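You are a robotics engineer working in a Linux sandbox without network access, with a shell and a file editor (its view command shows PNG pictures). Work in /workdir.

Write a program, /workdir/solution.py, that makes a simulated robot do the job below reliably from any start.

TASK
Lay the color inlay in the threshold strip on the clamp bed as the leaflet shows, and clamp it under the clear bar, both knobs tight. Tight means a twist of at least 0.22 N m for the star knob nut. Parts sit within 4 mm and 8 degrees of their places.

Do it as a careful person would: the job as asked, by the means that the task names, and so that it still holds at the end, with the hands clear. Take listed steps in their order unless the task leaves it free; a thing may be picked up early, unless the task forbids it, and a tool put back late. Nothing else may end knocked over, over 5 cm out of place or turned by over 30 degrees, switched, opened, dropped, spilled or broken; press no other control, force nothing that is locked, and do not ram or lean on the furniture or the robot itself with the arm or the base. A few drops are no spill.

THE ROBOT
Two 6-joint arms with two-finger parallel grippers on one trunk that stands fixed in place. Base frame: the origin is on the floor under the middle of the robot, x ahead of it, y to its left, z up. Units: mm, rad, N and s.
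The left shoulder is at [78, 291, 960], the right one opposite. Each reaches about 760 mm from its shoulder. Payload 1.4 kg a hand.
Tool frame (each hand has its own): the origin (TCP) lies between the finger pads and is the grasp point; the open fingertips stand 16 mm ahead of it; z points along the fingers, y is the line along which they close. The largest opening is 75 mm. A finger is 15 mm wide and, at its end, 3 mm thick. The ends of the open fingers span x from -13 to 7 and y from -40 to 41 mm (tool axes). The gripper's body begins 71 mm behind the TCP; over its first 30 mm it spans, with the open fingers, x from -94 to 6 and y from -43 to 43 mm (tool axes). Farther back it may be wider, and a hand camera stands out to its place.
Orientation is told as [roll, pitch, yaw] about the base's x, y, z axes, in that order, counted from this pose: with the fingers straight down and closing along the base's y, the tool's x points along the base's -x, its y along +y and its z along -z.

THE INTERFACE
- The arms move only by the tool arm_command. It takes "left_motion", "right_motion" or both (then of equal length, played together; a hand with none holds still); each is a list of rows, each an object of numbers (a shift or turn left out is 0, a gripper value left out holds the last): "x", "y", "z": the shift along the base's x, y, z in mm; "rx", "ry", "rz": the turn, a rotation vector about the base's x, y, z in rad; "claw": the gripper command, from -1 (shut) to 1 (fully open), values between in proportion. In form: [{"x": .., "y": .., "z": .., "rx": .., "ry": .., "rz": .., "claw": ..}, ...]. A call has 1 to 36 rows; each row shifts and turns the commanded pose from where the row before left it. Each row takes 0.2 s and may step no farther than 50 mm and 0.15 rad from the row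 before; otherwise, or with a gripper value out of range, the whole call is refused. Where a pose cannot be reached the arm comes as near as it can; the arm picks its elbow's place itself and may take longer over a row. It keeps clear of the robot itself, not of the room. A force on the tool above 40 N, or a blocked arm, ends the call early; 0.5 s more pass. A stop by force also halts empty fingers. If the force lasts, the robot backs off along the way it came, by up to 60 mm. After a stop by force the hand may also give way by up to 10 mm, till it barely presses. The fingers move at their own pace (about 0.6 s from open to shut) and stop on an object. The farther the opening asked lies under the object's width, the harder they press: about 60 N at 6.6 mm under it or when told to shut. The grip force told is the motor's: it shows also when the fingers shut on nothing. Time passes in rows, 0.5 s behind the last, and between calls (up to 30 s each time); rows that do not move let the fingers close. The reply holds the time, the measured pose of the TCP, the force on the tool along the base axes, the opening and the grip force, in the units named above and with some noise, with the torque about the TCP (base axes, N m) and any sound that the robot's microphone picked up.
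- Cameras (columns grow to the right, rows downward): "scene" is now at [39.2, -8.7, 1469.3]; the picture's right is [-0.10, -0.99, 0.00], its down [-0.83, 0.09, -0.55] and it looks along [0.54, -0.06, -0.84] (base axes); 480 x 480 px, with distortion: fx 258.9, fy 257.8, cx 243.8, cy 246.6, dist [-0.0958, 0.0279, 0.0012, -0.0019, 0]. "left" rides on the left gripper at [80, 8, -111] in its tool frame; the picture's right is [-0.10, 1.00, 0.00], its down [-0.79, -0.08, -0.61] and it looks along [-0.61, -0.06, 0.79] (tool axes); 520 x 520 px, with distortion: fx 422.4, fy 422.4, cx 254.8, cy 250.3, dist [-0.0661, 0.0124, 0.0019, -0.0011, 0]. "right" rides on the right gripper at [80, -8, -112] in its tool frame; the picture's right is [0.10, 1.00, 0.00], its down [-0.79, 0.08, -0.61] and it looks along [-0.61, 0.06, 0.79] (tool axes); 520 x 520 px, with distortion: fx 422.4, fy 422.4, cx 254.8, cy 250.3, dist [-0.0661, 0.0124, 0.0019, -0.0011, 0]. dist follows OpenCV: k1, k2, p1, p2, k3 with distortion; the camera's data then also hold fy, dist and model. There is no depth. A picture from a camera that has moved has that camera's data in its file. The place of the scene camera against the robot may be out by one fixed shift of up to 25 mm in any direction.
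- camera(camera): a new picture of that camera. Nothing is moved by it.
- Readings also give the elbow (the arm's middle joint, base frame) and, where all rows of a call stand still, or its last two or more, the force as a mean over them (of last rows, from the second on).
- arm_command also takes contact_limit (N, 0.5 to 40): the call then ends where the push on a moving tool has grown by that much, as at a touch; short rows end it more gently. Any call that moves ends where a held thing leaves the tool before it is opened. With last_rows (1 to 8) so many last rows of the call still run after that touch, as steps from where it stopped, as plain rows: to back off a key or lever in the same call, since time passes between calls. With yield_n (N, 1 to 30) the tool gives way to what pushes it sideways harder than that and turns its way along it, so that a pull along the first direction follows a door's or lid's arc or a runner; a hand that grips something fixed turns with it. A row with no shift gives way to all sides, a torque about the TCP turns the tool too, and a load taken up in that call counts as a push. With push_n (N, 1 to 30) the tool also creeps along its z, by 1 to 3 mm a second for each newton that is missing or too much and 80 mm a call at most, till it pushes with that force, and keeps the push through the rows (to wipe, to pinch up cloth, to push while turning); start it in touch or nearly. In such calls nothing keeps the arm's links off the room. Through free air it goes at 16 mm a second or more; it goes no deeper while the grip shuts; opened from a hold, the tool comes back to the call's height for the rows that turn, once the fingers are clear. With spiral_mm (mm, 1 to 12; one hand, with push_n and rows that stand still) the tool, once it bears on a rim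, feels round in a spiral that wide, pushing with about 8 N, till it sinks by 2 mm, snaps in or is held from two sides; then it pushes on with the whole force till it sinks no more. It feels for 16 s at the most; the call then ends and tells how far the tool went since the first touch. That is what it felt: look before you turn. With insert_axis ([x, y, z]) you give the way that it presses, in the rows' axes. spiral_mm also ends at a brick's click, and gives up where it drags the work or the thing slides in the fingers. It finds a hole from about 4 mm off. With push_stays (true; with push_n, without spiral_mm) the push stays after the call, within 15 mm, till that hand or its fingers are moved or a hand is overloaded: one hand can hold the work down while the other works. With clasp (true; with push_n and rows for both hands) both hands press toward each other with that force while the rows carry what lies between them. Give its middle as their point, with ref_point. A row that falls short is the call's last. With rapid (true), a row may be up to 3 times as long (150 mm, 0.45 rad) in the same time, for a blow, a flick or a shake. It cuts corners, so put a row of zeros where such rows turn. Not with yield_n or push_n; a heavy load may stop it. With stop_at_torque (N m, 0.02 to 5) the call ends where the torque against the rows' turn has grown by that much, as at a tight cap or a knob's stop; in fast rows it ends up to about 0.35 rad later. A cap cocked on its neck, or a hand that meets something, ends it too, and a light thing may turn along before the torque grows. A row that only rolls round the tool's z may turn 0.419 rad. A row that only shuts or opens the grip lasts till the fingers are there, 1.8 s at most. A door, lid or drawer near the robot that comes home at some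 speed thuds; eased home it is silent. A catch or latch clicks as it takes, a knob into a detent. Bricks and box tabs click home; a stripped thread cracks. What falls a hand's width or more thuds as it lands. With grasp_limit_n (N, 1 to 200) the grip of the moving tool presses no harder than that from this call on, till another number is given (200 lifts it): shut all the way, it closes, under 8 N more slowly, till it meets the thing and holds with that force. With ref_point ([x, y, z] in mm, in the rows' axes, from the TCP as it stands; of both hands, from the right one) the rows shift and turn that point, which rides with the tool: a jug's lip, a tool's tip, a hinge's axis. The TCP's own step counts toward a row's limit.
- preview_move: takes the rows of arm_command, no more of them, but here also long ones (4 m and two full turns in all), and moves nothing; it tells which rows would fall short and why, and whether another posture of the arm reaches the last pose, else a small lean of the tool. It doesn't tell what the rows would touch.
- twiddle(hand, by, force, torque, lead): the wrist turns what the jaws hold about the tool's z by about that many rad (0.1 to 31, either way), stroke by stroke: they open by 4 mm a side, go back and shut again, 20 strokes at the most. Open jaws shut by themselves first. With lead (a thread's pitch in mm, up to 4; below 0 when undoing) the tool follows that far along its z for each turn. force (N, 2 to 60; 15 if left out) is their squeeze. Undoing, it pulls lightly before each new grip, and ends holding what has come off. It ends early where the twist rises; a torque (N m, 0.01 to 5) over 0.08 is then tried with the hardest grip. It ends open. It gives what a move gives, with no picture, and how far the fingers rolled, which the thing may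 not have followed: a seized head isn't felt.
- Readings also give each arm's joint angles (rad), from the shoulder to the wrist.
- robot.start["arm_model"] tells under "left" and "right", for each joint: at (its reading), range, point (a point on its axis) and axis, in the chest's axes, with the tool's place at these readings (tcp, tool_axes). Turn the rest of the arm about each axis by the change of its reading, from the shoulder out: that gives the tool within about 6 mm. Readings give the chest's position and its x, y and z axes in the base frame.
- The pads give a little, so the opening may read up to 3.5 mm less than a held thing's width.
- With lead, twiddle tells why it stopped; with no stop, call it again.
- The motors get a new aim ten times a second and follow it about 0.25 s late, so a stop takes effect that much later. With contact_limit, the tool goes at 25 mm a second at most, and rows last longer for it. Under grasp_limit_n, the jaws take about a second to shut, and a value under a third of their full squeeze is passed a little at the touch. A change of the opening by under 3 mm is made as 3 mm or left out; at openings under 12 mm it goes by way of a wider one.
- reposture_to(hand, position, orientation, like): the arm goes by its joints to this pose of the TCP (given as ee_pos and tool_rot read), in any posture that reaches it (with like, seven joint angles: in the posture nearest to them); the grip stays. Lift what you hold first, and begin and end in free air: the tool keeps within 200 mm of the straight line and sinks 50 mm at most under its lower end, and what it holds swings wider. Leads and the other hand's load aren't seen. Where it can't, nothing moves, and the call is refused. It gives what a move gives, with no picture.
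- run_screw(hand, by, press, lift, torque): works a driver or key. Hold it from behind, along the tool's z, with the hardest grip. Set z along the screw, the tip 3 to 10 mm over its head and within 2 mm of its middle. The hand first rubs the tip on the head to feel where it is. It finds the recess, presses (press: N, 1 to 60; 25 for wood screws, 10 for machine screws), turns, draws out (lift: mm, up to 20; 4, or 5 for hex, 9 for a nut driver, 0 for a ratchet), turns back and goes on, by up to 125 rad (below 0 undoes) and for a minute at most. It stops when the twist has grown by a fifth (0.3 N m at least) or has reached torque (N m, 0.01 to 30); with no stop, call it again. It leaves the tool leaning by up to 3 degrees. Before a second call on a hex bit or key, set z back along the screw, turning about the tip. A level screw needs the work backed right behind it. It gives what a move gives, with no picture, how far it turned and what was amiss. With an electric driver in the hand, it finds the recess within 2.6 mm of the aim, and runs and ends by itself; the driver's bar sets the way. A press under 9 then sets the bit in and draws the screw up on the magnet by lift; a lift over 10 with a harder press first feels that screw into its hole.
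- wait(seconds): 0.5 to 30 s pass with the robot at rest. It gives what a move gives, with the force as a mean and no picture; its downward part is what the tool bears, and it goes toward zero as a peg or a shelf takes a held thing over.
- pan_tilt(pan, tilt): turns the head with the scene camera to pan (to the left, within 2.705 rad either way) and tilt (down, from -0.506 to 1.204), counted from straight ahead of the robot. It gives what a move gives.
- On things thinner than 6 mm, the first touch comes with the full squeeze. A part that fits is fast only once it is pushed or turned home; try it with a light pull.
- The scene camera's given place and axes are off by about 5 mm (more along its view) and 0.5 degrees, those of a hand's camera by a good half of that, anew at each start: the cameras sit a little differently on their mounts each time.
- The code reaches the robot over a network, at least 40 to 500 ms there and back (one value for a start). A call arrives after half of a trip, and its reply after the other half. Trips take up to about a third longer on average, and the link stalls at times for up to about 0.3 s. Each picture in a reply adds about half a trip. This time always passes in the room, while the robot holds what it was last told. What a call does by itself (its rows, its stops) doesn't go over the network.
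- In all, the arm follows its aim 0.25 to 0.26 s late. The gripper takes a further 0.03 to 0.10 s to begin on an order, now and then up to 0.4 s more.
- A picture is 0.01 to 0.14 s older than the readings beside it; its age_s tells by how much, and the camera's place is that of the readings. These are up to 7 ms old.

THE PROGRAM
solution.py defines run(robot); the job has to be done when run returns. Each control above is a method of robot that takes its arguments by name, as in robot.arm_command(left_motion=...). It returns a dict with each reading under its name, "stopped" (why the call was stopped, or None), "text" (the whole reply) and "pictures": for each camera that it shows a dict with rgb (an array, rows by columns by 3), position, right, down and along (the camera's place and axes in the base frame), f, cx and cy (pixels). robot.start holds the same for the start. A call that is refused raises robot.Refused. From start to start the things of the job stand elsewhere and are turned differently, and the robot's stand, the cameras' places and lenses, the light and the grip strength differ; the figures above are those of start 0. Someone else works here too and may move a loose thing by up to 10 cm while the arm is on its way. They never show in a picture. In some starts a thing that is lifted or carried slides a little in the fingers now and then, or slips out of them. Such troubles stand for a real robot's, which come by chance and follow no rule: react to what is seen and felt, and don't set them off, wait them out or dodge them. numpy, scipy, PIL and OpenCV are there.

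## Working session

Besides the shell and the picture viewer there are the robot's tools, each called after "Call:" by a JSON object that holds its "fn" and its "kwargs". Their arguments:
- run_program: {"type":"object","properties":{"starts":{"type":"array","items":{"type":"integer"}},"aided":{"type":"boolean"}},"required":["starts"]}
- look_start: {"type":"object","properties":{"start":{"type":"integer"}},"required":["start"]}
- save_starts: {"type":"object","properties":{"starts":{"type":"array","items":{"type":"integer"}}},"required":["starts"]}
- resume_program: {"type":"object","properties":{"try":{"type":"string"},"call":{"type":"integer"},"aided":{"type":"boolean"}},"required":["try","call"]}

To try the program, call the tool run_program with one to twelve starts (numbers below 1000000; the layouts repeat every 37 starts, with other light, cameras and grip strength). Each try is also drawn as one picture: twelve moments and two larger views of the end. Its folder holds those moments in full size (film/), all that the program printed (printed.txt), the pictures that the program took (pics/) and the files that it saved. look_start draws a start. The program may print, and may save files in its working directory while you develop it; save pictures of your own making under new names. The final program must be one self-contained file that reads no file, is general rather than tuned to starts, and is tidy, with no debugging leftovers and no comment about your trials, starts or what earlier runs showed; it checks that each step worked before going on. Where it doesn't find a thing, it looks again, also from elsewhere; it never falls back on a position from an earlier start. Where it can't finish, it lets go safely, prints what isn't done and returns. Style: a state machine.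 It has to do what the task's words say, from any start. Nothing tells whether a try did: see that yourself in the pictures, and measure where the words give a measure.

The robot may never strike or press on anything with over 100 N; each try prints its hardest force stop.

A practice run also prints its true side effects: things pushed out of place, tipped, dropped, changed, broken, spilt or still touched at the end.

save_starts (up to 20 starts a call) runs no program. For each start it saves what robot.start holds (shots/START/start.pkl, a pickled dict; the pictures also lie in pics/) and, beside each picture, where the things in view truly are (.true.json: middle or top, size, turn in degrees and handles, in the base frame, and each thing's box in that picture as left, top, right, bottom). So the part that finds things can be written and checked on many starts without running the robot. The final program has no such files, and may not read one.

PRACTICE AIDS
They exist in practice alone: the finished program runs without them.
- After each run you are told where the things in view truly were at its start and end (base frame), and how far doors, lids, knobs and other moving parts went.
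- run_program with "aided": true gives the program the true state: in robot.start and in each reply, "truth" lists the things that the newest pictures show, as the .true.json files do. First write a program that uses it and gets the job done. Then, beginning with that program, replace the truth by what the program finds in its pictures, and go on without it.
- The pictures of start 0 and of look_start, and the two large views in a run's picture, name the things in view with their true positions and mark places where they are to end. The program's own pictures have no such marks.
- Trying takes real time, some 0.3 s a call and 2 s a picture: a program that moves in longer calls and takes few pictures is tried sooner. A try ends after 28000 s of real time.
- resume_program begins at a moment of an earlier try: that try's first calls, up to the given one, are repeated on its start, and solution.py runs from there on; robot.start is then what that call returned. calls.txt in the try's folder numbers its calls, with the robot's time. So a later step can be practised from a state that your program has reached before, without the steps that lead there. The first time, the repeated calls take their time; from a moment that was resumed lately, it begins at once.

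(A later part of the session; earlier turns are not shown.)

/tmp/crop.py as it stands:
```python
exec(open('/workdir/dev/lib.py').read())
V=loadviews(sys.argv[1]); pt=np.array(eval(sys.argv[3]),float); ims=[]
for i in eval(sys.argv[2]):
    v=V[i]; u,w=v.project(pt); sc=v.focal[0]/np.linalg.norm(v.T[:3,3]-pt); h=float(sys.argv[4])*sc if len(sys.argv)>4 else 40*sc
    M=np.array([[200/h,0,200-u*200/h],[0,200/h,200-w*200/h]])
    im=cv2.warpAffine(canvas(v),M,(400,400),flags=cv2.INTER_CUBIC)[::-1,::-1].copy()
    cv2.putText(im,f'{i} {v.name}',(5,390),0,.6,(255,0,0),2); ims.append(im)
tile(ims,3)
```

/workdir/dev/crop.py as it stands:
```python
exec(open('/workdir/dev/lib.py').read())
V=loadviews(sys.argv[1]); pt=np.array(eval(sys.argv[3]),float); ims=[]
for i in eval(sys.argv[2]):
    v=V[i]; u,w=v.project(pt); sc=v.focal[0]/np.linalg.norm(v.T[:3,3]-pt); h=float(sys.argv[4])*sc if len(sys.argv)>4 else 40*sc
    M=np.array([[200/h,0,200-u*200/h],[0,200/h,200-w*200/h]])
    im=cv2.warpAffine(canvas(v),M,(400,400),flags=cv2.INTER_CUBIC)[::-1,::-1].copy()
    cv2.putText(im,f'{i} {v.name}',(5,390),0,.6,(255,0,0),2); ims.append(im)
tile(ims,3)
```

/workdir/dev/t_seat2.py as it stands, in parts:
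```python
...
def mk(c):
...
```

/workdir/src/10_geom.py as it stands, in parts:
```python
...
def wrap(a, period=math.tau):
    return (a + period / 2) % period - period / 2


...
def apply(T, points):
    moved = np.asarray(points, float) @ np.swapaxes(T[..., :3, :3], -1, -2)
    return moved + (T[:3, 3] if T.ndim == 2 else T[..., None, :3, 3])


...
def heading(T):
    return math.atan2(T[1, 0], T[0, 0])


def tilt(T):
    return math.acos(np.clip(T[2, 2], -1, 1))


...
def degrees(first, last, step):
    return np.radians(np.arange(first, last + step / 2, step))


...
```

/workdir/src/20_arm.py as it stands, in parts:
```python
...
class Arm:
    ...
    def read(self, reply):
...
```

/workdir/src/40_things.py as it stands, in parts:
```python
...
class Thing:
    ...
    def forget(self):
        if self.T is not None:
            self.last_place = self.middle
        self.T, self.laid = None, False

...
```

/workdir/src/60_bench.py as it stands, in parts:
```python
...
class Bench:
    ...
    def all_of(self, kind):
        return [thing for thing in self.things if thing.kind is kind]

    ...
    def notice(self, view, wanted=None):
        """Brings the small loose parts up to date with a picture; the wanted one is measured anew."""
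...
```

```bash
cd /workdir && cat src/40_things.py src/55_find.py
```

```text
# ----------------------------------------------------------------- the things of the job
# The bench frame has the base's axes, and its origin on the board under the middle of the bed.
# Each thing's own frame has its length along x and its origin in the middle of its underside.

BOARD_HEIGHT, TABLE = 752.0, -12.0
BED_TOP, STUD_TOP, STUD_PLACE, STUD_RADIUS = 20.0, 60.3, 152.3, 4.0
STRIP_SIZE, GROOVE_SIZE = (264.0, 56.0, 12.0), (241.4, 30.6, 3.0)
GROOVE_FLOOR = STRIP_SIZE[2] - GROOVE_SIZE[2]
BAR_SIZE = (336.0, 34.0, 12.0)
PIECE_WIDTH, PIECE_HEIGHT, JOINT = 29.6, 12.1, 0.2
KNOB_HEIGHT, HUB_HEIGHT, HUB_RADIUS, LOBE_RADIUS, PITCH = 23.0, 11.3, 9.7, 19.4, 1.25
ACROSS = pose(R=rot_z(-math.pi / 2))
HALF_TURN = pose(R=rot_z(math.pi))

BED = Solid(box(92.5, 340.8, 3.4, BED_TOP - 1.8), 4.0, fillet=1.8)
BOARD = Solid(np.add(box(310.0, 800.0, TABLE, 0.0), (-20, 0, 0)), 6.0)
PINS = [Solid(lathe([(4, BED_TOP), (4, BED_TOP + 4.5), (2, BED_TOP + 7.8)], centre), 1.5)
        for centre in [(0, 136.9), (0, -136.9), *itertools.product((-32.7, 32.7), (-95.2, 95.2))]]
STUDS = [Solid(lathe([(STUD_RADIUS, BED_TOP), (STUD_RADIUS, STUD_TOP - 1.5), (3, STUD_TOP)], (0, y)), 2.0)
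         for y in (STUD_PLACE, -STUD_PLACE)]

# The leaflet's pattern, in the order of laying: for the left half of the groove, each piece's
# middle and the ends of its far and near sides. The right half is the same, turned half round.
PATTERN = [
    ("black", -105, (-15, 15), (-15, 3)),
    ("pink", -84, (-6, 18), (-18, 6)),
    ("green", -60, (-6, 6), (-18, 18)),
    ("brown", -36, (-18, 18), (-6, 6)),
    ("blue", -12, (-6, 18), (-18, 6)),
]

# Hues of level faces against the board's wood, and what is added on a side, over wood or table.
HUES = {
    "wood": (0, 0, -0.1), "shaded wood": (0.04, -0.12, -0.9), "table": (-0.15, 0.23, -0.15),
    "orange": (0.55, -0.4, -0.5), "white": (-0.13, 0.22, 0.3), "black": (-0.11, 0.21, -0.8),
    "pink": (0.1, 0.19, 0.0), "green": (-0.27, -0.12, -0.12), "brown": (0.2, -0.02, -0.45),
    "blue": (-0.36, 0.46, -0.26),
}
SHADES = np.array([(0.15, -0.2, -0.85), (0.02, -0.03, -0.85)])
HUE_WEIGHTS = np.array([1.0, 1.0, 0.3])


Jaw = collections.namedtuple("Jaw", "axis centre half_height shifts skews fit_to_lay")


class Kind:
    """The shape and colour of a loose part, the ways in which it can lie and the ways to grip it."""

    def __init__(self, name, colour, solids, downs, period, jaws, force):
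        self.name, self.colour, self.solids, self.period = name, colour, solids, period
        self.jaws, self.force = jaws, force
        self.corners = np.vstack([solid.corners for solid in solids])
        self.height = self.corners[:, 2].max()
        self.radius = np.linalg.norm(self.corners[:, :2], axis=1).max()
        self.long, self.middle = self.radius > 50, self.height / 2 * UP
        self.rim = np.vstack([self.corners, *(solid.points for solid in solids)])
        self.surface = np.vstack([self.corners[::1 + len(self.corners) // 20], self.rim[len(self.corners)::3]])
        self.edged = solids
        turns = np.cross(downs, -UP) + (1e-9, 0, 0)
        self.rests = rot_exp(unit(turns) * np.arccos(unit(downs) @ -UP)[:, None])
        ups = self.rests[:, 2]
        self.crowns = self.middle + 0.9 * ups * (ups @ (self.corners - self.middle).T).max(axis=1, keepdims=True)

    def likeness(self, colours, wood):
        """From 0 to 1, how well the colours suit some face of this kind."""
        off, misfits = (hues(colours) - wood - HUES[self.colour]) * HUE_WEIGHTS, []
        for shade in SHADES * HUE_WEIGHTS:
            depth = np.clip(off @ shade / (shade @ shade), -0.2, 1.3)
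            misfits.append(((off - depth[..., None] * shade) ** 2).sum(-1))
        return np.exp(-(np.minimum(*misfits) / 0.17 ** 2) ** 2)


class Piece(Kind):
    def __init__(self, colour, middle, far, near):
        half, level = PIECE_WIDTH / 2, PIECE_HEIGHT / 2
        outline = np.array([(far[0], half), (far[1], half), (near[1], -half), (near[0], -half)], float)
        outline[:, 0] += JOINT * np.array([1, -1, -1, 1])
        sides = unit((np.roll(outline, -1, axis=0) - outline) @ [(0, 1, 0), (-1, 0, 0)])
        period = math.pi if far[0] == -near[1] else math.tau
        centre = np.r_[max(far[0], near[0]) + min(far[1], near[1]), 0, 2 * level] / 2
        jaws = [Jaw(sides[0], centre, level, (-2.5, 0, 2.5), (0, 12, -12, 22, -22), True),
                Jaw(unit(sides[1] - sides[3]), centre * (0.5, 1, 1), level, (0,), (0, 12, -12), False),
                Jaw(UP, centre, 12, (0,), (0, 15, -15, 30, -30), False)]
        solid = Solid(prism(outline, 0, PIECE_HEIGHT), 3.0)
        super().__init__(colour + " piece", colour, [solid], [-UP, UP, *sides], period, jaws, 14)
        outward = (GROOVE_SIZE[0] - 240) / 2 + 2 * JOINT * (middle + 120) / 24
        seat = pose((middle - outward, 0, GROOVE_FLOOR))
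        self.seats = [seat, HALF_TURN @ seat]
        self.slant = (far[0] - near[0]) / (2 * half)


class Knob(Kind):
    def __init__(self):
        turns = degrees(-20, 20, 8)
        lobe = (LOBE_RADIUS - 1.9 + 1.9 * np.cos(6 * turns))[:, None] * np.stack([np.cos(turns), np.sin(turns)], axis=1)
        pair = np.array(prism([*lobe, *-lobe], HUB_HEIGHT, KNOB_HEIGHT - 1.1))
        star = [Solid(pair @ rot_z(turn), 4.0, beyond=16.3) for turn in degrees(0, 120, 60)]
        hub = Solid(lathe([(HUB_RADIUS, 0), (HUB_RADIUS, KNOB_HEIGHT)], sides=12), 30.0)
        jaws = [Jaw(rot_z(turn)[:, 0], (HUB_HEIGHT + 2) * UP, 6, (0,), (0, 12, -12), True) for turn in degrees(30, 150, 60)]
        downs = [-UP, UP, (0, 1, 0), (0, 0.88, -0.47)]
        super().__init__("knob", "black", [*star, hub], downs, math.pi / 3, jaws, 20)
        self.edged = star


class Slab(Kind):
    def __init__(self, name, colour, size, skews):
        jaws = [Jaw(np.eye(3)[1], size[2] / 2 * UP, size[2] / 2, np.arange(-120, 121, 20), skews, True)]
        super().__init__(name, colour, [Solid(box(*size[:2], 0, size[2]), 3.0)], [-UP], math.pi, jaws, 60)
        self.size = size


class Strip(Slab):
    def __init__(self):
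        super().__init__("strip", "white", STRIP_SIZE, (0, 8, -8))
        (length, width, height), (long, wide, _) = STRIP_SIZE, GROOVE_SIZE
        rims = [np.add(box(length, (width - wide) / 2, 0, height), (0, k * (width + wide) / 4, 0)) for k in (1, -1)]
        rims += [np.add(box((length - long) / 2, width, 0, height), (k * (length + long) / 4, 0, 0)) for k in (1, -1)]
        self.edged = [self.solids[0], Solid(box(long, wide, GROOVE_FLOOR, height), 3.1).hollowed()]
        self.solids = [Solid(corners, 1e3) for corners in (box(length, width, 0, GROOVE_FLOOR), *rims)]


class Thing:
    """A loose part, with its pose on the bench where that is known.

    A laid piece has a seat in the strip's frame, and was last seen short of that by a gap.
    """

    def __init__(self, kind):
        self.kind, self.T, self.last_place, self.laid = kind, None, None, False
        self.seat, self.gap = np.eye(4), 0.0

    def forget(self):
        if self.T is not None:
            self.last_place = self.middle
        self.T, self.laid = None, False

    @property
    def middle(self):
        return apply(self.T, self.kind.middle)


PIECES = [Piece(*row) for row in PATTERN]
KNOB, STRIP, BAR = Knob(), Strip(), Slab("bar", None, BAR_SIZE, range(-30, 31, 6))

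# One finger, with y counted outward from its pad.
FINGER_OUTER = np.array([[5.64, 3.22, 13.17], [5.84, 7.55, -11.96], [6.13, 24.87, -53.99]])
FINGER_INNER = np.array([[-7.49, -0.52, 12.38], [-51.3, 2.24, -35.8]])
FINGER_TIP = np.array([[4.22, 0.21, 16.97], [4.92, 2.03, 18.02]])
FINGER_LENGTH, FINGER_EDGE, HEEL = 17.0, 6.0, (-93.0, 0.0, -54.0)


def both_fingers(points, opening):
    points = np.asarray(points, float) + (0, opening / 2, 0)
    return points, points * (1, -1, 1)


# ----------------------------------------------------------------- finding loose parts

BOARD_LOW, BOARD_HIGH = np.array([-175.0, -400.0]), np.array([135.0, 400.0])
ROOM_LOW, ROOM_HIGH = np.array([-225.0, -540.0]), np.array([245.0, 540.0])
BARE_WOOD = np.array([(x, y, 0) for x in range(-170, 131, 10) for y in range(-395, 396, 10) if abs(x) > 65 or abs(y) > 190])
TURNS = degrees(0, 337.5, 22.5)
SHIFTS = np.array([(u, v) for u in range(-14, 15) for v in range(-14, 15) if (u + v) % 2 == 0 and math.hypot(u, v) < 14.5])
MAP_CELL = 3.0


def off_board(points):
    """How far points lie outside the board's outline, below zero inside."""
    return np.maximum(BOARD_LOW - points[..., :2], points[..., :2] - BOARD_HIGH).max(axis=-1)


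def nearest_edge(point):
    """The way out over the edge of the board that is nearest to the point."""
    k = np.argmax(np.r_[BOARD_LOW - point[:2], point[:2] - BOARD_HIGH])
    return np.eye(3)[k % 2] * (1 if k > 1 else -1)


def unrest(kind, T):
    """By how many mm a pose fails to be one of rest on the board, on the table or leaning from one to the other."""
    cloud = apply(T, kind.rim)
    outside, z = off_board(cloud), cloud[..., 2]
    to_board = np.where(z < 0, np.maximum(outside, z), np.hypot(np.maximum(outside, 0), z)).min(axis=-1)
    to_table = z.min(axis=-1) - TABLE
    level = (T[..., None, 2, :3] * kind.rests[:, 2]).sum(-1).max(axis=-1) > 0.9995
    overhang = np.maximum(off_board(T[..., :3, 3] + T[..., :3, :3] @ kind.middle), 0)
    lying = np.minimum(np.hypot(to_board, overhang), np.hypot(to_table, np.minimum(to_board, 0)))
    return np.where(level, lying, np.hypot(to_board, to_table))


def lyings(kind, point, rests, yaws, tips):
    """Poses in which the kind might rest with its middle over the point."""
    outside = off_board(point)
    near = kind.radius + 12
    ways = [(0, 0.0)] * int(outside < near) + [(0, TABLE)] * int(outside > -near)
    ways += [(tip, TABLE) for tip in tips if abs(outside) < near]
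    rest, yaw, way = grid(rests, yaws, range(len(ways)))
    tip, level = np.array(ways)[way].T
    R = rot_exp(np.outer(tip, np.cross(UP, nearest_edge(point)))) @ rot_z(yaw) @ kind.rests[rest]
    p = point - R @ kind.middle
    p[:, 2] = level - (R[:, 2] @ kind.corners.T).min(axis=1)
    return pose(p, R), rest


class Patch:
    """Part of a picture at about a pixel a mm, with a map of the edges that face each way."""

    HALF = 50

    def __init__(self, view, kind, pixel):
        self.view, self.kind, self.pixel = view, kind, pixel
        self.ray = unit(view.T[:3, :3] @ view.rays([pixel])[0])
        self.scale = view.focal[0] / np.linalg.norm(view.on_level([pixel], 6)[0] - view.T[:3, 3])
        steps = np.arange(-self.HALF, self.HALF + 1.0)
        at = pixel + self.scale * np.stack(np.meshgrid(steps, steps), axis=-1)
        colours = view.sample(at, cv2.GaussianBlur(view.image, (0, 0), 0.6 * self.scale))
        self.free = view.is_free(at)
        self.like = kind.likeness(colours, view.wood).astype(np.float32)
        down, right = np.gradient(hues(colours) * (2, 2, 1), axis=(0, 1))
        self.maps = []
        for c, s in zip(np.cos(TURNS), np.sin(TURNS)):
            across, along = (np.linalg.norm(a * right + b * down, axis=-1) for a, b in ((c, s), (-s, c)))
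            inside = np.roll(self.like, (round(2.6 * s), round(2.6 * c)), axis=(0, 1))
            edge = across - 0.7 * along
            edge = np.clip(1.35 * edge / np.maximum(cv2.dilate(edge, np.ones((3, 3))), 0.13), 0, 1)
            self.maps.append(np.where(self.free, edge * inside, 0.45))
        self.maps = np.array(self.maps, np.float32)

    def aimed(self, T, rest, shifts):
        """The poses slid level so that their crowns show at the shifts from the patch's centre."""
        crown = apply(T, self.kind.crowns[rest][:, None])[:, 0]
        return shifted(T, self.view.on_level(self.pixel + self.scale * shifts, crown[:, 2]) - crown)

    def scores(self, T, shifts):
        """For each pose and shift: the worth of the outline that is found, and its share of the whole."""
        points, tangents, a, b, lengths = (np.vstack([getattr(solid, name) for solid in self.kind.edged])
                                           for name in ("points", "tangents", "face_a", "face_b", "lengths"))
        sight, up = -self.ray @ T[:, :3, :3], T[:, 2, :3]
        seen_a, seen_b = sight @ a.T > 0.1, sight @ b.T > 0.1
        at, ahead, out = ((self.view.project(apply(T, p)) - self.pixel) / self.scale
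                          for p in (points, points + tangents, points + a + b))
        along = ahead - at
        weight = (seen_a | seen_b) * np.linalg.norm(along, axis=-1) * lengths[:, 0] / 4
        weight *= np.where(np.minimum(up @ a.T, up @ b.T) < -0.7, 0.4, 1)
        weight *= np.where(seen_a & seen_b, np.clip(abs(up @ (a - b).T), 0.3, 1) ** 2, 1)
        if self.kind is KNOB:
            hub_end = (self.view.project(T[:, None, :3, 3]) - self.pixel) / self.scale
            weight *= (np.linalg.norm(at - hub_end, axis=-1) > HUB_RADIUS + 5) | (sight[:, 2:] > 0)
        across = along[..., ::-1] * (1, -1)
        across *= np.sign((across * (out - at)).sum(-1, keepdims=True))
        turn = np.rint(np.arctan2(across[..., 1], across[..., 0]) / TURNS[1]).astype(int) % len(TURNS)
        size, room = 2 * self.HALF + 1, self.HALF - abs(shifts).max()
        u, v = np.moveaxis(np.clip(np.rint(at), -room, room).astype(int) + self.HALF, -1, 0)
        cells = ((turn * size + v) * size + u)[..., None] + shifts @ (1, size)
        found = (weight[:, None].astype(np.float32) @ self.maps.ravel()[cells])[:, 0]
        whole = weight.sum(axis=1, keepdims=True)
        return found - 0.45 * whole, found / (whole + 1e-6)


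def thing_outline(kind, T=None, covers=()):
    """The outline for fit_edges of a loose part, less what the covers hide of it near pose T."""

    def outline(view, eye, reach):
        def alike(inside, outside):
            return kind.likeness(inside, view.wood)

        def tinted(inside, outside):
            return logistic(60 * (view.tint(inside) - view.tint(outside) - 0.03))

        for solid in kind.edged:
            points, tangents, out = edge_points(solid, eye, kind not in (BAR, KNOB) and reach < 5, 0.25 * (kind in PIECES))
            keep = unhidden(points, eye, [(s, np.eye(4)) for s in kind.solids if s is not solid], 0.0, 1.0)
            keep &= unhidden(points, eye, [(s, inverse(T) @ place) for s, place in covers], 1.5, 3.5)
            yield points[keep], tangents[keep], out[keep], alike if kind.colour else tinted

    return outline


def best_fit(views, kind, starts, doubt, covers, reach):
    """Fits a thing from each starting pose, searching near and far, and keeps the fit that finds most of its outline."""
    fits = [fit_edges(views, T, thing_outline(kind, T, covers), doubt, reaches)
            for T in starts for reaches in ((3, 2, 2), narrowing(reach))]
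    return max(fits, key=lambda fit: fit.count * fit.share)


def unhidden(points, eye, covers, margin, lift):
    """Which points eye can see past the covers, once they are lifted a little toward it."""
    keep = np.ones(len(points), bool)
    lifted = points + lift * unit(eye - points)
    for solid, T in covers:
        back = inverse(T)
        keep &= ~solid.hides(apply(back, eye), apply(back, lifted), margin)
    return keep


def resting_doubt(kind, T, reach=3.0):
    """How far off a resting pose may be: little in height and tilt unless it leans."""
    tips = np.full(2, 0.003)
    if (kind.rests[:, 2] @ T[2, :3]).max() < 0.9995:
        tips = 0.5 / kind.radius + 0.025 * abs(np.cross(UP, nearest_edge(T[:3, 3]))[:2])
    return spread(reach, reach, 0.3 + 10 * tips.max(), *tips, reach / kind.radius)


def match(view, kind, pixel):
    """The best resting pose of a small part near a pixel: its worth, the share of its outline found, the pose."""
    patch, point = Patch(view, kind, pixel), view.on_level([pixel], 6)[0]
    best = (-math.inf, 0.0, None)
    for rests, yaws in (([0], np.arange(0, kind.period, 0.1)), (range(1, len(kind.rests)), degrees(0, 352.5, 7.5))):
        T, rest = lyings(kind, point, rests, yaws, degrees(14, 46, 4))
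        T = patch.aimed(T, rest, np.zeros((len(T), 2)))
        misses = unrest(kind, T)
        likely = misses < max(4.5, misses.min() + 1)
        T, rest = T[likely], rest[likely]
        worth = patch.scores(T, SHIFTS)[0]
        T = patch.aimed(T, rest, SHIFTS[worth.argmax(axis=1)])
        worth = worth.max(axis=1) - np.maximum(unrest(kind, T) - 0.5, 0)
        for _ in range(4):
            k = worth.argmax()
            worth[(T[:, :3, :3] * T[k, :3, :3]).sum(axis=(1, 2)) > 2.9] -= 1.0
            worth[k] = -math.inf
            fitted = fit_edges([view], T[k], thing_outline(kind), resting_doubt(kind, T[k]), (3, 2, 2)).T
            value, share = (float(a[0, 0]) for a in patch.scores(fitted[None], np.zeros((1, 2), int)))
            value -= max(unrest(kind, fitted) - 0.5, 0) + 1.5 * (rest[k] > 0)
            if kind is KNOB and abs(fitted[2, 2]) > 0.7:
                end = view.project(apply(fitted, lathe([(6, KNOB_HEIGHT * (fitted[2, 2] > 0))])))
                value -= 6 * abs(kind.likeness(view.sample(end[None]), view.wood).mean() - (fitted[2, 2] > 0))
            best = max(best, (value, share, fitted), key=lambda found: found[0])
        if best[1] > 0.8 and off_board(point) < -10:
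            break
    return best


class Relief:
    """The heights of the bed, of what is laid on it and of the board round it, on a grid of millimetres."""

    LOW, SIZE = np.array([-130, -250]), (260, 500)

    def __init__(self, bodies):
        self.heights = np.zeros(self.SIZE, np.float32)
        for corners in sorted((apply(T, solid.corners) + solid.fillet * UP for solid, T in bodies), key=lambda c: c[:, 2].max()):
            outline = cv2.convexHull(np.int32(16 * (corners[:, :2] - self.LOW)[:, ::-1]))
            cv2.fillConvexPoly(self.heights, outline, float(corners[:, 2].max()), shift=4)
        self.heights = cv2.erode(self.heights, np.ones((3, 3)))

    def above(self, points):
        cells = np.clip(np.rint(points[..., :2] - self.LOW).astype(int), 0, np.subtract(self.SIZE, 1))
        return points[..., 2] - self.heights[cells[..., 0], cells[..., 1]]

    def landed(self, points, T, eye):
        """The poses moved along the sight from the eye, to where the points first touch."""
        sight = unit(T[:, :3, 3] - eye)
        T = shifted(T, sight * (75 - T[:, 2:3, 3]) / sight[:, 2:])
        cloud, way = apply(T, points), np.zeros((len(T), 1))
        for _ in range(40):
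            way += np.clip(self.above(cloud + (way * sight)[:, None]).min(axis=1, keepdims=True), -0.5, 2.5)
        return shifted(T, way * sight)


def match_perched(view, kind, pixel, relief, covers):
    """Like match, for a small part that lies on the bed or leans on it."""
    patch, eye, fits = Patch(view, kind, pixel), view.T[:3, 3], []
    tips = np.radians([(0, 0, 0), *(tip * np.array(axis) for tip in (-40, -25, -10, 10, 25, 40) for axis in ((1, 0, 0), (0, 1, 0)))])
    for rests in ([0], range(1, len(kind.rests))):
        rest, yaw, tip = grid(rests, degrees(0, 352.5, 7.5), range(len(tips)))
        T = pose(30 * UP, rot_exp(tips[tip]) @ rot_z(yaw) @ kind.rests[rest])
        T = relief.landed(kind.surface, patch.aimed(T, rest, np.zeros((len(T), 2))), eye)
        worth = patch.scores(T, SHIFTS)[0]
        T = relief.landed(kind.surface, patch.aimed(T, rest, SHIFTS[worth.argmax(axis=1)]), eye)
        for k in np.argsort(-worth.max(axis=1))[:8]:
            fitted = T[k]
            for _ in range(2):
                fitted = fit_edges([view], fitted, thing_outline(kind, fitted, covers), spread(3, 3, 0.5, 0.04, 0.04, 0.1), (3, 2, 2)).T
                fitted = relief.landed(kind.rim, fitted[None], eye)[0]
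            value, share = (float(a[0, 0]) for a in patch.scores(fitted[None], np.zeros((1, 2), int)))
            fits.append((value - 1.5 * (rest[k] > 0) - 0.1 * fitted[2, :] @ (*kind.middle, 1) + 3, share, fitted))
    return max(fits, key=lambda found: found[0])


def seeds(view):
    """Even patches of the parts' colours, of about a part's size: pairs of colour and middle pixel."""
    smooth = hues(cv2.GaussianBlur(view.image, (0, 0), 1.0)) - view.wood
    names = list(HUES)
    label = np.argmin([(((smooth - HUES[name]) * HUE_WEIGHTS) ** 2).sum(-1) for name in names], axis=0)
    even = np.linalg.norm(np.gradient(smooth[..., 2]), axis=0) < 0.06
    masks = [(piece.colour, (label == names.index(piece.colour)) & even) for piece in PIECES]
    dark = (label == names.index("black")).astype(np.uint8) & view.free
    hollows = np.zeros_like(dark)
    for contour in cv2.findContours(cv2.morphologyEx(dark, cv2.MORPH_OPEN, np.ones((2, 2), np.uint8)),
                                    cv2.RETR_EXTERNAL, cv2.CHAIN_APPROX_SIMPLE)[0]:
        if len(contour) > 8 and np.ptp(contour, axis=0).max() < 150:
            cv2.fillConvexPoly(hollows, cv2.convexHull(contour), 1)
    found = []
    for colour, mask in masks + [("black", hollows > dark)]:
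        mask = cv2.morphologyEx(mask.astype(np.uint8) & view.free, cv2.MORPH_OPEN, np.ones((4, 4), np.uint8))
        _, _, stats, middles = cv2.connectedComponentsWithStats(mask, connectivity=4)
        for (_, _, width, height, area), pixel in zip(stats[1:], middles[1:]):
            point = view.on_level([pixel], 6)[0]
            size = np.linalg.norm(point - view.T[:3, 3]) / view.focal[0]
            inside = np.all(point[:2] > ROOM_LOW) and np.all(point[:2] < ROOM_HIGH)
            if inside and size < 1.25 and area * size ** 2 > 70 and max(width, height) * size < 70:
                found.append((-area, colour, pixel))
    return [(colour, pixel) for _, colour, pixel in sorted(found, key=lambda seed: seed[0])]


def slab_map(views, kind):
    """A map of the bench from above: above zero where the long part's colour shows, below where it does not."""
    xs, ys = (np.arange(low, high, MAP_CELL) for low, high in zip(ROOM_LOW, ROOM_HIGH))
    cells = np.stack(np.meshgrid(xs, ys, 6.0, indexing="ij"), axis=-1)[:, :, 0]
    votes, weights = 0, 1e-3
    for view in views:
        pixels = view.project(cells)
        colours = view.sample(pixels, cv2.blur(view.image, (3, 3)))
        if kind is BAR:
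            shows = abs(view.tint(colours) - 0.135) < 0.09
        else:
            hue = hues(colours) - view.wood
            shows = (np.linalg.norm((hue - HUES["white"])[..., :2], axis=-1) < 0.15) & (hue[..., 2] > 0.06)
            shows &= cells[..., 0] < BOARD_HIGH[0] + 60
        weight = view.is_free(pixels) * (400 / np.linalg.norm(cells - view.T[:3, 3], axis=-1)) ** 4
        votes, weights = votes + weight * (2.0 * shows - 1), weights + weight
    return (votes / weights).astype(np.float32)


def match_slab(views, kind, covers):
    """The resting pose of a long part that shows whole in the pictures taken together, or None."""
    chart, best = slab_map(views, kind), (0.0, None, None)
    sizes = [np.rint(np.add(kind.size[1::-1], rim) / MAP_CELL / 2).astype(int) * 2 + 1 for rim in (-8, 2, 20)]
    for yaw in degrees(0, 177.5, 2.5):
        kernels = [np.zeros((129, 129), np.float32) for _ in sizes]
        for kernel, size in zip(kernels, sizes):
            corners = cv2.boxPoints(((64, 64), tuple(map(float, size - 1)), -math.degrees(yaw)))
            cv2.fillConvexPoly(kernel, np.int32(16 * corners), 1.0, shift=4)
        ring = kernels[2] - kernels[1]
        score = cv2.filter2D(chart, -1, kernels[0] / kernels[0].sum() - ring / ring.sum(), borderType=cv2.BORDER_CONSTANT)
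        if score.max() > best[0]:
            best = (score.max(), yaw, ROOM_LOW + MAP_CELL * np.array(np.unravel_index(score.argmax(), score.shape)))
    log("slab", kind.name, best[0], best[1], best[2])  #dbg
    if best[0] < 0.9:
        return None
    return refit_slab(views, kind, pose([*best[2], 0], rot_z(best[1])), covers, 12, 0.4)


def refit_slab(views, kind, T, covers, reach, least_share):
    """Fits a long part near T in each way that it may rest there; None if it does not show there."""
    best, covers = (least_share, None), [*covers, (BOARD, pose(-2 * UP))]
    for way in range(3):
        fitted = T
        for reaches in (narrowing(reach), (3, 2, 2)):
            poses = lyings(kind, apply(fitted, kind.middle), [0], [heading(fitted)], degrees(3, 45, 0.5))[0]
            poses = poses[np.where(poses[:, 2, 2] < 0.9995, 2, poses[:, 2, 3] < -1) == way]
            if len(poses) == 0 or unrest(kind, poses).min() > 7:
                break
            fitted = poses[unrest(kind, poses).argmin()]
            fit = fit_edges(views, fitted, thing_outline(kind, fitted, covers), resting_doubt(kind, fitted, 6), reaches)
            fitted = fit.T
        else:
            log("  way", way, fit.share, fit.count, float(unrest(kind, fitted)), fitted[:3, 3], np.degrees(tilt(fitted)))  #dbg
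            if fit.count > 22:
                best = max(best, (fit.share - 0.03 * unrest(kind, fitted), fitted), key=lambda found: found[0])
    if best[0] < 0.8 and clearance(T, kind.surface, [(BED_SIDES, np.eye(4))]) < 30:
        doubt = in_axes(T[:3, :3], spread(10, 6, 0.7, 0.1, 0.004, 0.03))
        fits = [best_fit(views, kind, [start], doubt, covers, reach) for start in (T, *propped(kind, T, views[-1]))]
        fit = max(fits, key=lambda fit: fit.count * fit.share * (clearance(fit.T, kind.rim, covers) > -3))
        log("  propped", fit.share, fit.count, fit.T[:3, 3], np.degrees(tilt(fit.T)))  #dbg
        if fit.count > 30:
            best = max(best, (fit.share - 0.15, fit.T), key=lambda found: found[0])
    return best[1]


def propped(kind, T, view):
    """Poses of a long part that show much like T, with an end or a side up on the bed or on the inlay."""
    pixels = view.project(apply(T, kind.middle + np.outer((1, -1), (kind.size[0] / 2, 0, 0))))
    ways = [(levels, 0) for levels in itertools.product((0, BED_TOP, 2 * BED_TOP), repeat=2) if any(levels)]
    for levels, roll in ways + [((BED_TOP / 2.3,) * 2, roll) for roll in (0.65, -0.65)]:
        a, b = view.on_level(pixels, np.add(levels, kind.middle[2]))
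        x, y, z = unit(a - b)
        yield pose((a + b) / 2, rot_z(math.atan2(y, x)) @ rot_y(-math.asin(z)) @ rot_x(roll)) @ pose(-kind.middle)
```

```bash
cd /workdir && python3 dev/crop.py runs/039_start3 "[70,71,72,73,74,75]" "(146,-214,2)" 55
```

```text
(no output)
```

View /tmp/m.png

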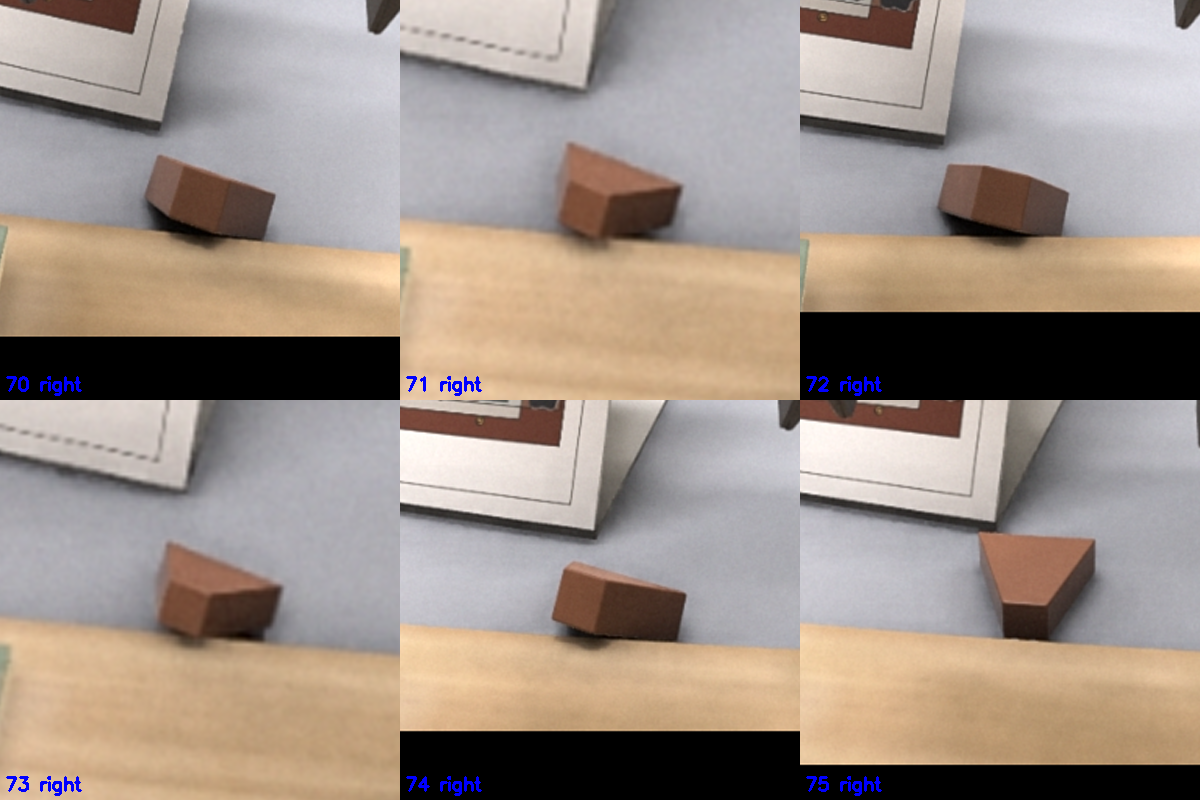

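```bash
cd /workdir && python3 dev/crop.py runs/039_start11 "[58,59]" "(-65,-202,6)" 45 && cp /tmp/m.png /tmp/m1.png && python3 dev/crop.py runs/039_start11 "[67,68,70,71,91,92,93,96,97]" "(0,34,35)" 45 && python3 -c "
import cv2,numpy as np
a=cv2.imread('/tmp/m1.png');b=cv2.imread('/tmp/m.png')
a=cv2.copyMakeBorder(a,0,0,0,b.shape[1]-a.shape[1],0)
cv2.imwrite('/tmp/m.png',cv2.resize(np.vstack([a,b]),None,fx=.8,fy=.8))"
```

```text
(no output)
```

View /tmp/m.png

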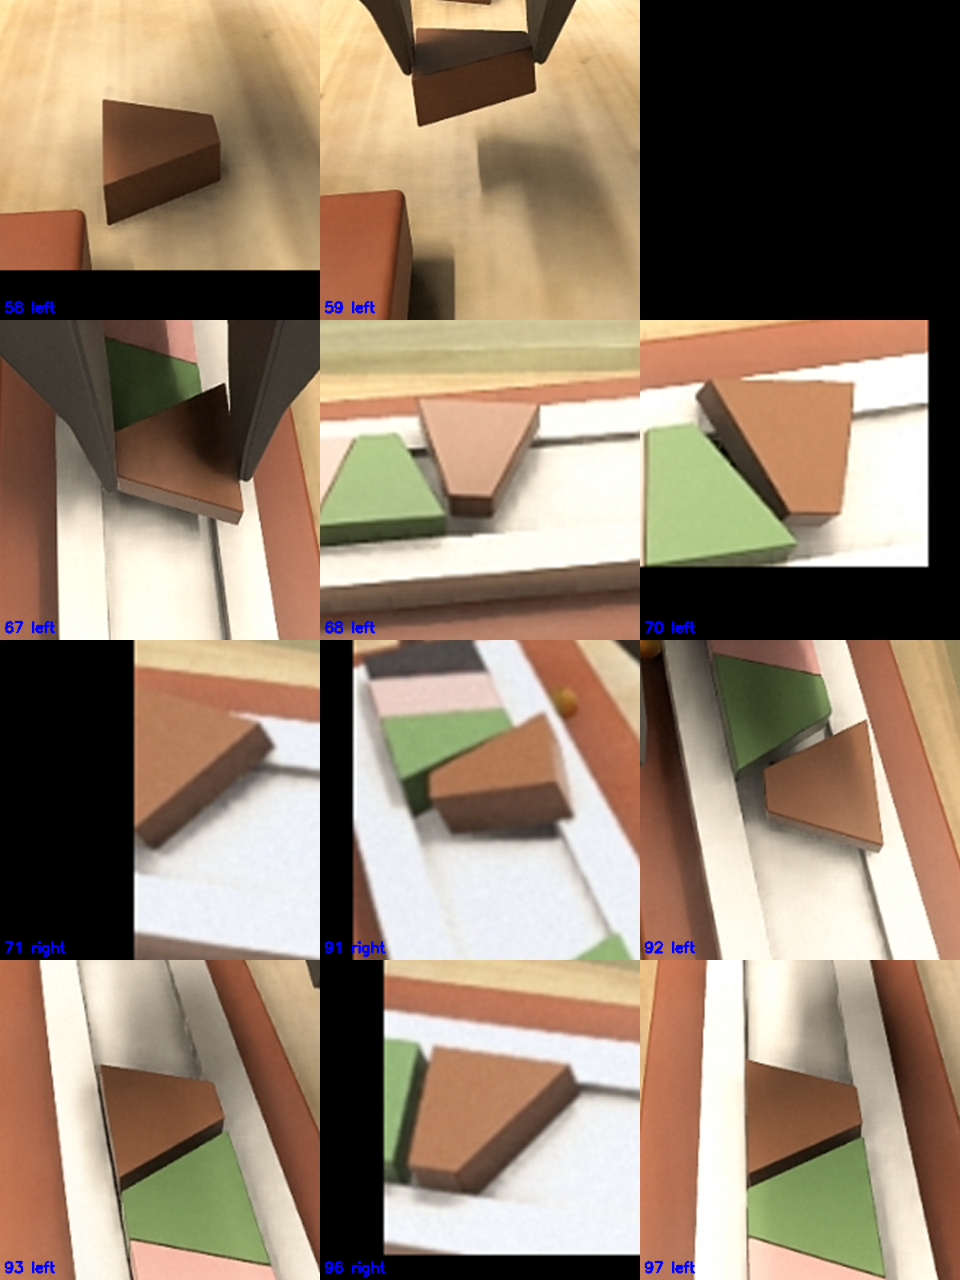

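```bash
cd /workdir && cat dev/t_seat.py dev/fake.py dev/lib.py; ls dev; cat src/50_fit.py
```

```text
# collects (view, piece) cases of seat checks from runs and caches them
exec(open('/workdir/dev/fake.py').read())
import re
def cases(run):
    L=open(f'runs/{run}/dbg.txt').read().split('\n'); V=loadviews('runs/'+run); out=[]
    S=[]
    with open(f'runs/{run}/snaps.pkl','rb') as f:
        while True:
            try: S.append(pickle.load(f))
            except EOFError: break
    st=[(i,l) for i,l in enumerate(L) if l.startswith('STATE')]
    for (i,l),(j,nx) in zip(st,st[1:]):
        if not(l.startswith('STATE INSPECT') or l.startswith('STATE CHECK') and 'piece' in l): continue
        looks=[int(x.split()[1]) for x in L[i:j] if x.startswith('look')]
        call=int(nx.split('call ')[1].split()[0]); d=[d for n,d in S if n==call][0]
        for k in looks: out.append((run,l.split()[1],k,V[k],d))
    return out
if __name__=='__main__':
    C=[]
    for run in sorted(x.split('/')[1] for p in sys.argv[1:] for x in glob.glob(f'runs/{p}/dbg.txt')):
        for run,state,k,v,d in cases(run):
            C.append(dict(run=run,state=state,k=k,view=v.d,things=d['things'],thing=d['thing'],step=d['step'],light=d['light'],done=d['done']))
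    pickle.dump(C,open('/tmp/seat_cases.pkl','wb')); print(len(C))
exec(open('/workdir/dev/lib.py').read())
QUIET[0]=True
_v=loadviews('/workdir/runs/009_start0'); MOUNTS={x.name:x.d['mount'] for x in _v[1:]}
KN={'star':KNOB,'grooved':STRIP,'clear':BAR,**{p.colour:p for p in PIECES}}
def fake_bench(s):
    class R: start=pickle.load(open(f'/workdir/shots/{s}/start.pkl','rb'))
    b=Bench(R)
    for a in b.arms: a.mount=MOUNTS[a.name]; a.model=Calibration(a.side,inverse(pose([*BEDS[s],752])))
    for t in truth(s):
        n=t['name'].split()[0]
        if n not in KN: continue
        k=KN[n]; th=[x for x in b.all_of(k) if x.T is None][0]
        yaw=np.radians(t['yaw']+(180 if n in('brown','green','black') else 0))
        if t['tilt']<60: T,_=lyings(k,t['p']*[1,1,0],[0],[yaw],degrees(3,46,1))
        else: T,_=lyings(k,t['p']*[1,1,0],range(1,len(k.rests)),yaw+degrees(-30,30,3),[])
        sc=np.array([abs(np.degrees(tilt(x))-t['tilt'])+abs(apply(x,k.middle)[2]-t['p'][2]) for x in T])
        th.T=T[sc.argmin()]
    return b
def desc(T):
    y=T[:3,1]; yaw=np.arctan2(-y[0],y[1]); roll=np.arcsin(y[2]); z=(rot_z(yaw)@rot_x(roll)).T@T[:3,2]
    return 'y%d l%d r%d'%tuple(np.rint(np.degrees([yaw,np.arctan2(-z[0],-z[2]),roll])))
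def snap_bench(run,call):
    s=int(run.split('start')[1]); b=fake_bench(s%37)
    with open(f'/workdir/runs/{run}/snaps.pkl','rb') as f:
        while True:
            n,d=pickle.load(f)
            if n==call: break
    b.bed_redness,b.light=d["red"],d.get("light") or {k:(w,w@TINT-0.02,240.) for k,w in d["wood"].items()}
    for t,x in zip(b.things,d["things"]): t.__dict__.update(x)
    for a,x in zip(b.arms,d["arms"]):
        a.model.__dict__.update(x["model"]); a.lag.__dict__.update(x["lag"]); a.__dict__.update(x["own"]); a.held=None if x["held"] is None else b.things[x["held"]]
    return b
import glob,pickle,json,sys,time
for _f in sorted(glob.glob('/workdir/src/*.py')): exec(compile(open(_f).read(),_f,'exec'))
np.set_printoptions(precision=1,suppress=True,linewidth=170)
VIEWS=[]; QUIET=[False]
def log(*a):
    if not QUIET[0]: print(*[round(float(x), 2) if isinstance(x, (float, np.floating)) else x for x in a])
def show(x): return np.r_[x[:3], np.degrees(x[3:])]
def record(*a): pass
def trace(*a): pass
def snapshot(*a): pass
def loadtrace(folder):
    out=[]
    with open(folder+'/trace.pkl','rb') as f:
        while True:
            try: out.append(pickle.load(f))
            except EOFError: return out
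def loadpic(path):
    p=json.load(open(path+'.json')); p['rgb']=cv2.imread(path+'.png')[:,:,::-1].copy(); return p
def loadviews(folder):
    out=[]
    with open(folder+'/views.pkl','rb') as f:
        while True:
            try: d=pickle.load(f)
            except EOFError: return out
            t=d['told']; v=View(dict(rgb=d['rgb'],f=d['focal'][0],fy=d['focal'][1],cx=d['centre'][0],cy=d['centre'][1],dist=d['dist'],position=t[:3,3],right=t[:3,0],down=t[:3,1],along=t[:3,2]),d['T'])
            v.free=np.unpackbits(d['free']).reshape(v.free.shape); v.d=d; v.name=d['name']; v.index=len(out); out.append(v)
def canvas(view,s=1): return cv2.resize(view.image[:,:,::-1].clip(0,255).astype(np.uint8),None,fx=s,fy=s,interpolation=cv2.INTER_CUBIC)
def dots(im,px,s=1,col=(0,255,0),r=0):
    for u,v in px:
        if abs(u)<2000 and abs(v)<2000: cv2.circle(im,(int(round((u+.5)*s-.5)),int(round((v+.5)*s-.5))),r,col,-1)
def draw(im,v,solid,T,s=1,col=(0,255,0),creases=False):
    dots(im,v.project(apply(T,edge_points(solid,apply(inverse(T),v.T[:3,3]),creases)[0])),s,col)
def tile(ims,n,path='/tmp/m.png'):
    ims=list(ims)
    while len(ims)%n: ims.append(np.zeros_like(ims[0]))
    cv2.imwrite(path,np.vstack([np.hstack(ims[i:i+n]) for i in range(0,len(ims),n)]))
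BEDS={0:(567,-70),1:(517,-20),2:(517,30),3:(517,-20),4:(417,-70),5:(517,80),6:(567,30),7:(567,-20),8:(467,-20),9:(567,-20),10:(567,-20),11:(517,80),12:(567,-70),13:(467,-120),14:(467,-20),15:(517,30),16:(567,-70),17:(517,30),18:(467,80),19:(517,-70)}
def truth(s):
    t=json.load(open(f'/workdir/shots/{s%37}/pics/000_scene.true.json'))['things']
    for x in t: x['p']=np.array(x['centre'])-[*BEDS[s%37],752]
    return t
def describe(T):
    y=T[:3,1]; yaw=np.arctan2(-y[0],y[1]); roll=np.arcsin(y[2]); z=(rot_z(yaw)@rot_x(roll)).T@T[:3,2]
    return 'y%d l%d r%d'%tuple(np.rint(np.degrees([yaw,np.arctan2(-z[0],-z[2]),roll])))
_snap.py
armfit.py
barmc.py
barreach.py
base.py
bedfit.py
bedgeo.py
build.sh
bundle.py
cam.py
checks.py
clreach.py
col2.py
col3.py
crop.py
debug.py
det1.py
det2.py
dims.py
ed.py
fake.py
fingerfit.py
fric.py
fric2.py
handview.py
heldset.py
kin.py
kin2.py
laystat.py
lib.py
lint.py
plan1.py
replay.py
sheet.py
snap.py
stiff.py
t_checks.py
t_clasp.py
t_first.py
t_fric.py
t_hand.py
t_held.py
t_held2.py
t_knob.py
t_knob2.py
t_knob3.py
t_lash.py
t_noise.py
t_rad.py
t_seat.py
t_seat2.py
t_side.py
t_stiff.py
t_survey.py
x_seat.py


# ----------------------------------------------------------------- fitting shapes to pictures

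Fit = collections.namedtuple("Fit", "T information share count")


def spread(*sigmas):
    return np.diag(np.array(sigmas, float) ** 2)


def in_axes(R, doubt):
    return np.kron(np.eye(2), R) @ doubt @ np.kron(np.eye(2), R.T)


def narrowing(reach):
    return [*np.geomspace(reach, 2, 1 + int(math.log2(reach))), 2]


def fit_edges(views, T, outline, doubt, reaches, centre=None):
    """Moves a shape from pose T until its outline lies on the edges in the pictures.

    outline(view, eye, reach) yields (points, tangents, outward directions, likeness) in the shape's
    frame. doubt is the covariance of the pose about centre. The share of the fit is the part of
    the outline in sight that found its edge.
    """
    centre, prior = T if centre is None else centre, np.linalg.inv(doubt)
    information, share, count = np.zeros((6, 6)), 0.0, 0
    for reach in reaches:
        matches, expected = [], 0
        for view in views:
            eye = apply(inverse(T), view.T[:3, 3])
            for points, tangents, out, likeness in outline(view, eye, reach):
                points, lines, strength = find_edges(view, T, points, tangents, out, reach, likeness)
                expected += len(points)
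                matches.append((view.T, points[strength > 6], lines[strength > 6]))
        if sum(len(points) for _, points, _ in matches) < 6:
            return Fit(T, np.zeros((6, 6)), 0.0, 0)
        for _ in range(4):
            errors, slopes = [], []
            for camera, points, lines in matches:
                e, J = edge_errors(inverse(camera) @ T, points, lines)
                errors.append(e)
                slopes.append(J @ np.kron(np.eye(2), camera[:3, :3].T))
            e, J = np.concatenate(errors), np.vstack(slopes)
            w = 1 / (1 + (e / max(0.6, reach / 3)) ** 2) / max(1.8, reach / 3) ** 2
            information = J.T @ (J * w[:, None])
            T = nudged(T, -np.linalg.solve(information + prior, J.T @ (w * e) + prior @ offset(T, centre)))
        count = int((abs(e) < 1.2).sum())
        share = count / expected
    return Fit(T, information, share, count)


DIRECTIONS = np.stack([np.cos(degrees(0, 345, 15)), np.sin(degrees(0, 345, 15))])


def extent(points):
    """How far a cloud of picture points reaches in each direction."""
    return (points @ DIRECTIONS).max(axis=-2)


class Blob:
    """A patch of one colour, by its extent on the camera's undistorted picture plane."""

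    def __init__(self, view, mask):
        contour = max(cv2.findContours(mask, cv2.RETR_EXTERNAL, cv2.CHAIN_APPROX_NONE)[0], key=len)
        self.view, self.mask, self.area = view, mask, int(mask.sum())
        rim = contour[:, 0].astype(float)
        reach = view.rays(rim)[:, :2] @ DIRECTIONS * view.focal[0]
        self.extent = reach.max(axis=0) + 0.4
        self.whole = view.is_free(rim[reach.argmax(axis=0)] + 3 * DIRECTIONS.T, 1)
        self.middle = np.argwhere(mask).mean(axis=0)[::-1]

    def errors(self, corners, T):
        """By how many pixels the shape at T oversteps the patch; where that is cut off, only falling short counts."""
        local = apply(inverse(self.view.T) @ T, corners)
        over = extent(local[..., :2] / np.maximum(local[..., 2:], 10)) * self.view.focal[0] - self.extent
        return np.where(self.whole, over, np.minimum(over, 0))

    def fit(self, corners, T, doubt):
        root = np.linalg.cholesky(doubt)

        def residuals(z):
            return np.r_[self.errors(corners, nudged(T, root @ z)) / 1.5, z]

        best = least_squares(residuals, np.zeros(6), loss="soft_l1", max_nfev=25)
        return nudged(T, root @ best.x), best.cost


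def blobs(view, mask, smallest):
    mask = cv2.morphologyEx(mask.astype(np.uint8) & view.free, cv2.MORPH_OPEN, np.ones((3, 3), np.uint8))
    count, labels, stats, _ = cv2.connectedComponentsWithStats(mask, connectivity=4)
    found = [Blob(view, (labels == k).astype(np.uint8)) for k in range(1, count) if stats[k, 4] >= smallest]
    return sorted(found, key=lambda blob: -blob.area)


def finger_outline(opening):
    shares = np.linspace(0.15, 0.85, 12)
    edges = [(*FINGER_OUTER[:2], (0, 1, 0), shares), (*FINGER_OUTER[1:], (0, 1, 0), shares),
             (*FINGER_INNER, (0, -1, 0), shares), (*FINGER_TIP, (0, 0, 1), (0.4, 0.6))]
    points = np.vstack([between(a, b, s) for a, b, _, s in edges])
    tangents = np.vstack([np.tile(unit(b - a), (len(s), 1)) for a, b, _, s in edges])
    out = np.vstack([np.tile(o, (len(s), 1)) for _, _, o, s in edges])

    def darker_inside(inside, outside):
        return np.clip((outside.sum(-1) - inside.sum(-1)) / 150, 0, 1) * (inside.max(-1) < 110)

    parts = [np.vstack(both_fingers(a, w)) for a, w in ((points, opening), (tangents, 0), (out, 0))]
    return lambda view, eye, reach: [(*parts, darker_inside)]


def find_mount(arm, picture):
    """Where the camera sits on the hand, from where it sees the open fingers."""
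    view = View(picture, np.eye(4))
    doubt = spread(3, 3, 3, 0.002, 0.002, 0.002)
    fit = fit_edges([view], inverse(arm.told_mount), finger_outline(arm.opening), doubt, (22, 14, 8, 4, 3))
    return inverse(fit.T), fit.share


def hide_fingers(view, arm):
    covered = np.zeros_like(view.free)
    finger = np.vstack([FINGER_TIP, FINGER_OUTER, [(6, 32, -70), (-60, 2, -60)], FINGER_INNER[::-1]])
    for corners in both_fingers(finger, arm.opening):
        cv2.fillPoly(covered, [np.int32(view.pixels(apply(inverse(arm.mount), corners)))], 1)
    covered[372:] = 1
    view.free = 1 - cv2.dilate(covered, np.ones((9, 9), np.uint8))
```

```bash
cd /workdir && cat > dev/t_perch.py <<'EOF'
# pretends that a laid piece is lost and looks for it in the CHECK views
_n=__name__; __name__='x'
exec(open('/workdir/dev/t_seat2.py').read())
part=int(sys.argv[1]); stride=int(sys.argv[2])
S=[c for c in C if c['state']=='CHECK'][part::stride]
ok=0;n=0
for c in S:
    v,b,w,P=mk(c); p=P[0]
    if not hasattr(p,'gap'): p.gap=0
    T0=p.T.copy(); p.forget()
    for a in b.arms: a.held=None
    others=[(t,t.T) for t in b.all_of(p.kind) if t is not p]
    t0=time.time(); b.notice(v); dt=time.time()-t0
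    got=[t for t in b.all_of(p.kind) if t.T is not None and np.linalg.norm(t.middle-apply(T0,p.kind.middle))<30 and not t.laid]
    n+=1
    if got:
        T=got[0].T; d=got[0].middle-apply(T0,p.kind.middle); tl=np.degrees(tilt(T)); dy=np.degrees(wrap(heading(T)-heading(T0),p.kind.period))
        good=abs(d[0])<1.5 and abs(d[2])<1.8 and tl<6 and abs(dy)<4; ok+=good
        if not good: print(c['run'],c['k'],p.kind.colour,'off',d,'tilt %.0f yaw %.0f'%(tl,dy),'t %.1f'%dt,flush=True)
    else: print(c['run'],c['k'],p.kind.colour,'NOT FOUND','t %.1f'%dt,flush=True)
print(ok,n)
EOF
(timeout 280 python3 dev/t_perch.py 0 8 > /tmp/a0.txt 2>&1 &  timeout 280 python3 dev/t_perch.py 3 8 > /tmp/a1.txt 2>&1; wait); cat /tmp/a0.txt /tmp/a1.txt
```

```text
037_start0 34 black off [ 0.6 -0.   2.4] tilt 10 yaw 0 t 3.8
037_start10 64 green off [ 4.2 -3.4  2.6] tilt 10 yaw 3 t 1.3
037_start13 74 brown off [-1.5 -4.   2.4] tilt 2 yaw 0 t 1.3
037_start14 62 green NOT FOUND t 1.3
037_start16 28 black off [0.5 0.  2.5] tilt 10 yaw 0 t 3.5
037_start16 92 blue off [-0.5 -0.8  2.7] tilt 9 yaw -0 t 1.3
037_start2 65 green NOT FOUND t 1.3
037_start4 40 black off [ 0.7 -3.3  5.8] tilt 11 yaw -2 t 9.3
037_start4 89 blue NOT FOUND t 1.3
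037_start6 97 brown off [-0.7  1.1  2.4] tilt 9 yaw 1 t 2.5
037_start8 79 pink NOT FOUND t 5.1
5 16
037_start10 43 black off [-0.2  1.   2.3] tilt 9 yaw 0 t 3.1
037_start10 108 brown off [-1.3 -0.7  5.7] tilt 8 yaw 0 t 2.5
037_start12 64 green off [-0.6 -0.4  2.9] tilt 9 yaw 0 t 1.3
037_start13 43 pink NOT FOUND t 0.1
037_start13 90 blue off [0.5 3.5 2.9] tilt 10 yaw 0 t 1.3
037_start14 77 brown NOT FOUND t 1.2
037_start2 33 black off [0.3 1.7 2.4] tilt 9 yaw 1 t 3.6
037_start2 94 brown off [-0.8  1.4  3.2] tilt 11 yaw 0 t 2.2
037_start4 57 green NOT FOUND t 1.2
037_start7 38 black off [ 0.  -0.4  2.5] tilt 10 yaw 1 t 3.1
037_start7 96 blue off [ 0.9 -0.9  2.7] tilt 11 yaw 0 t 1.2
037_start8 95 brown NOT FOUND t 2.1
4 16
```

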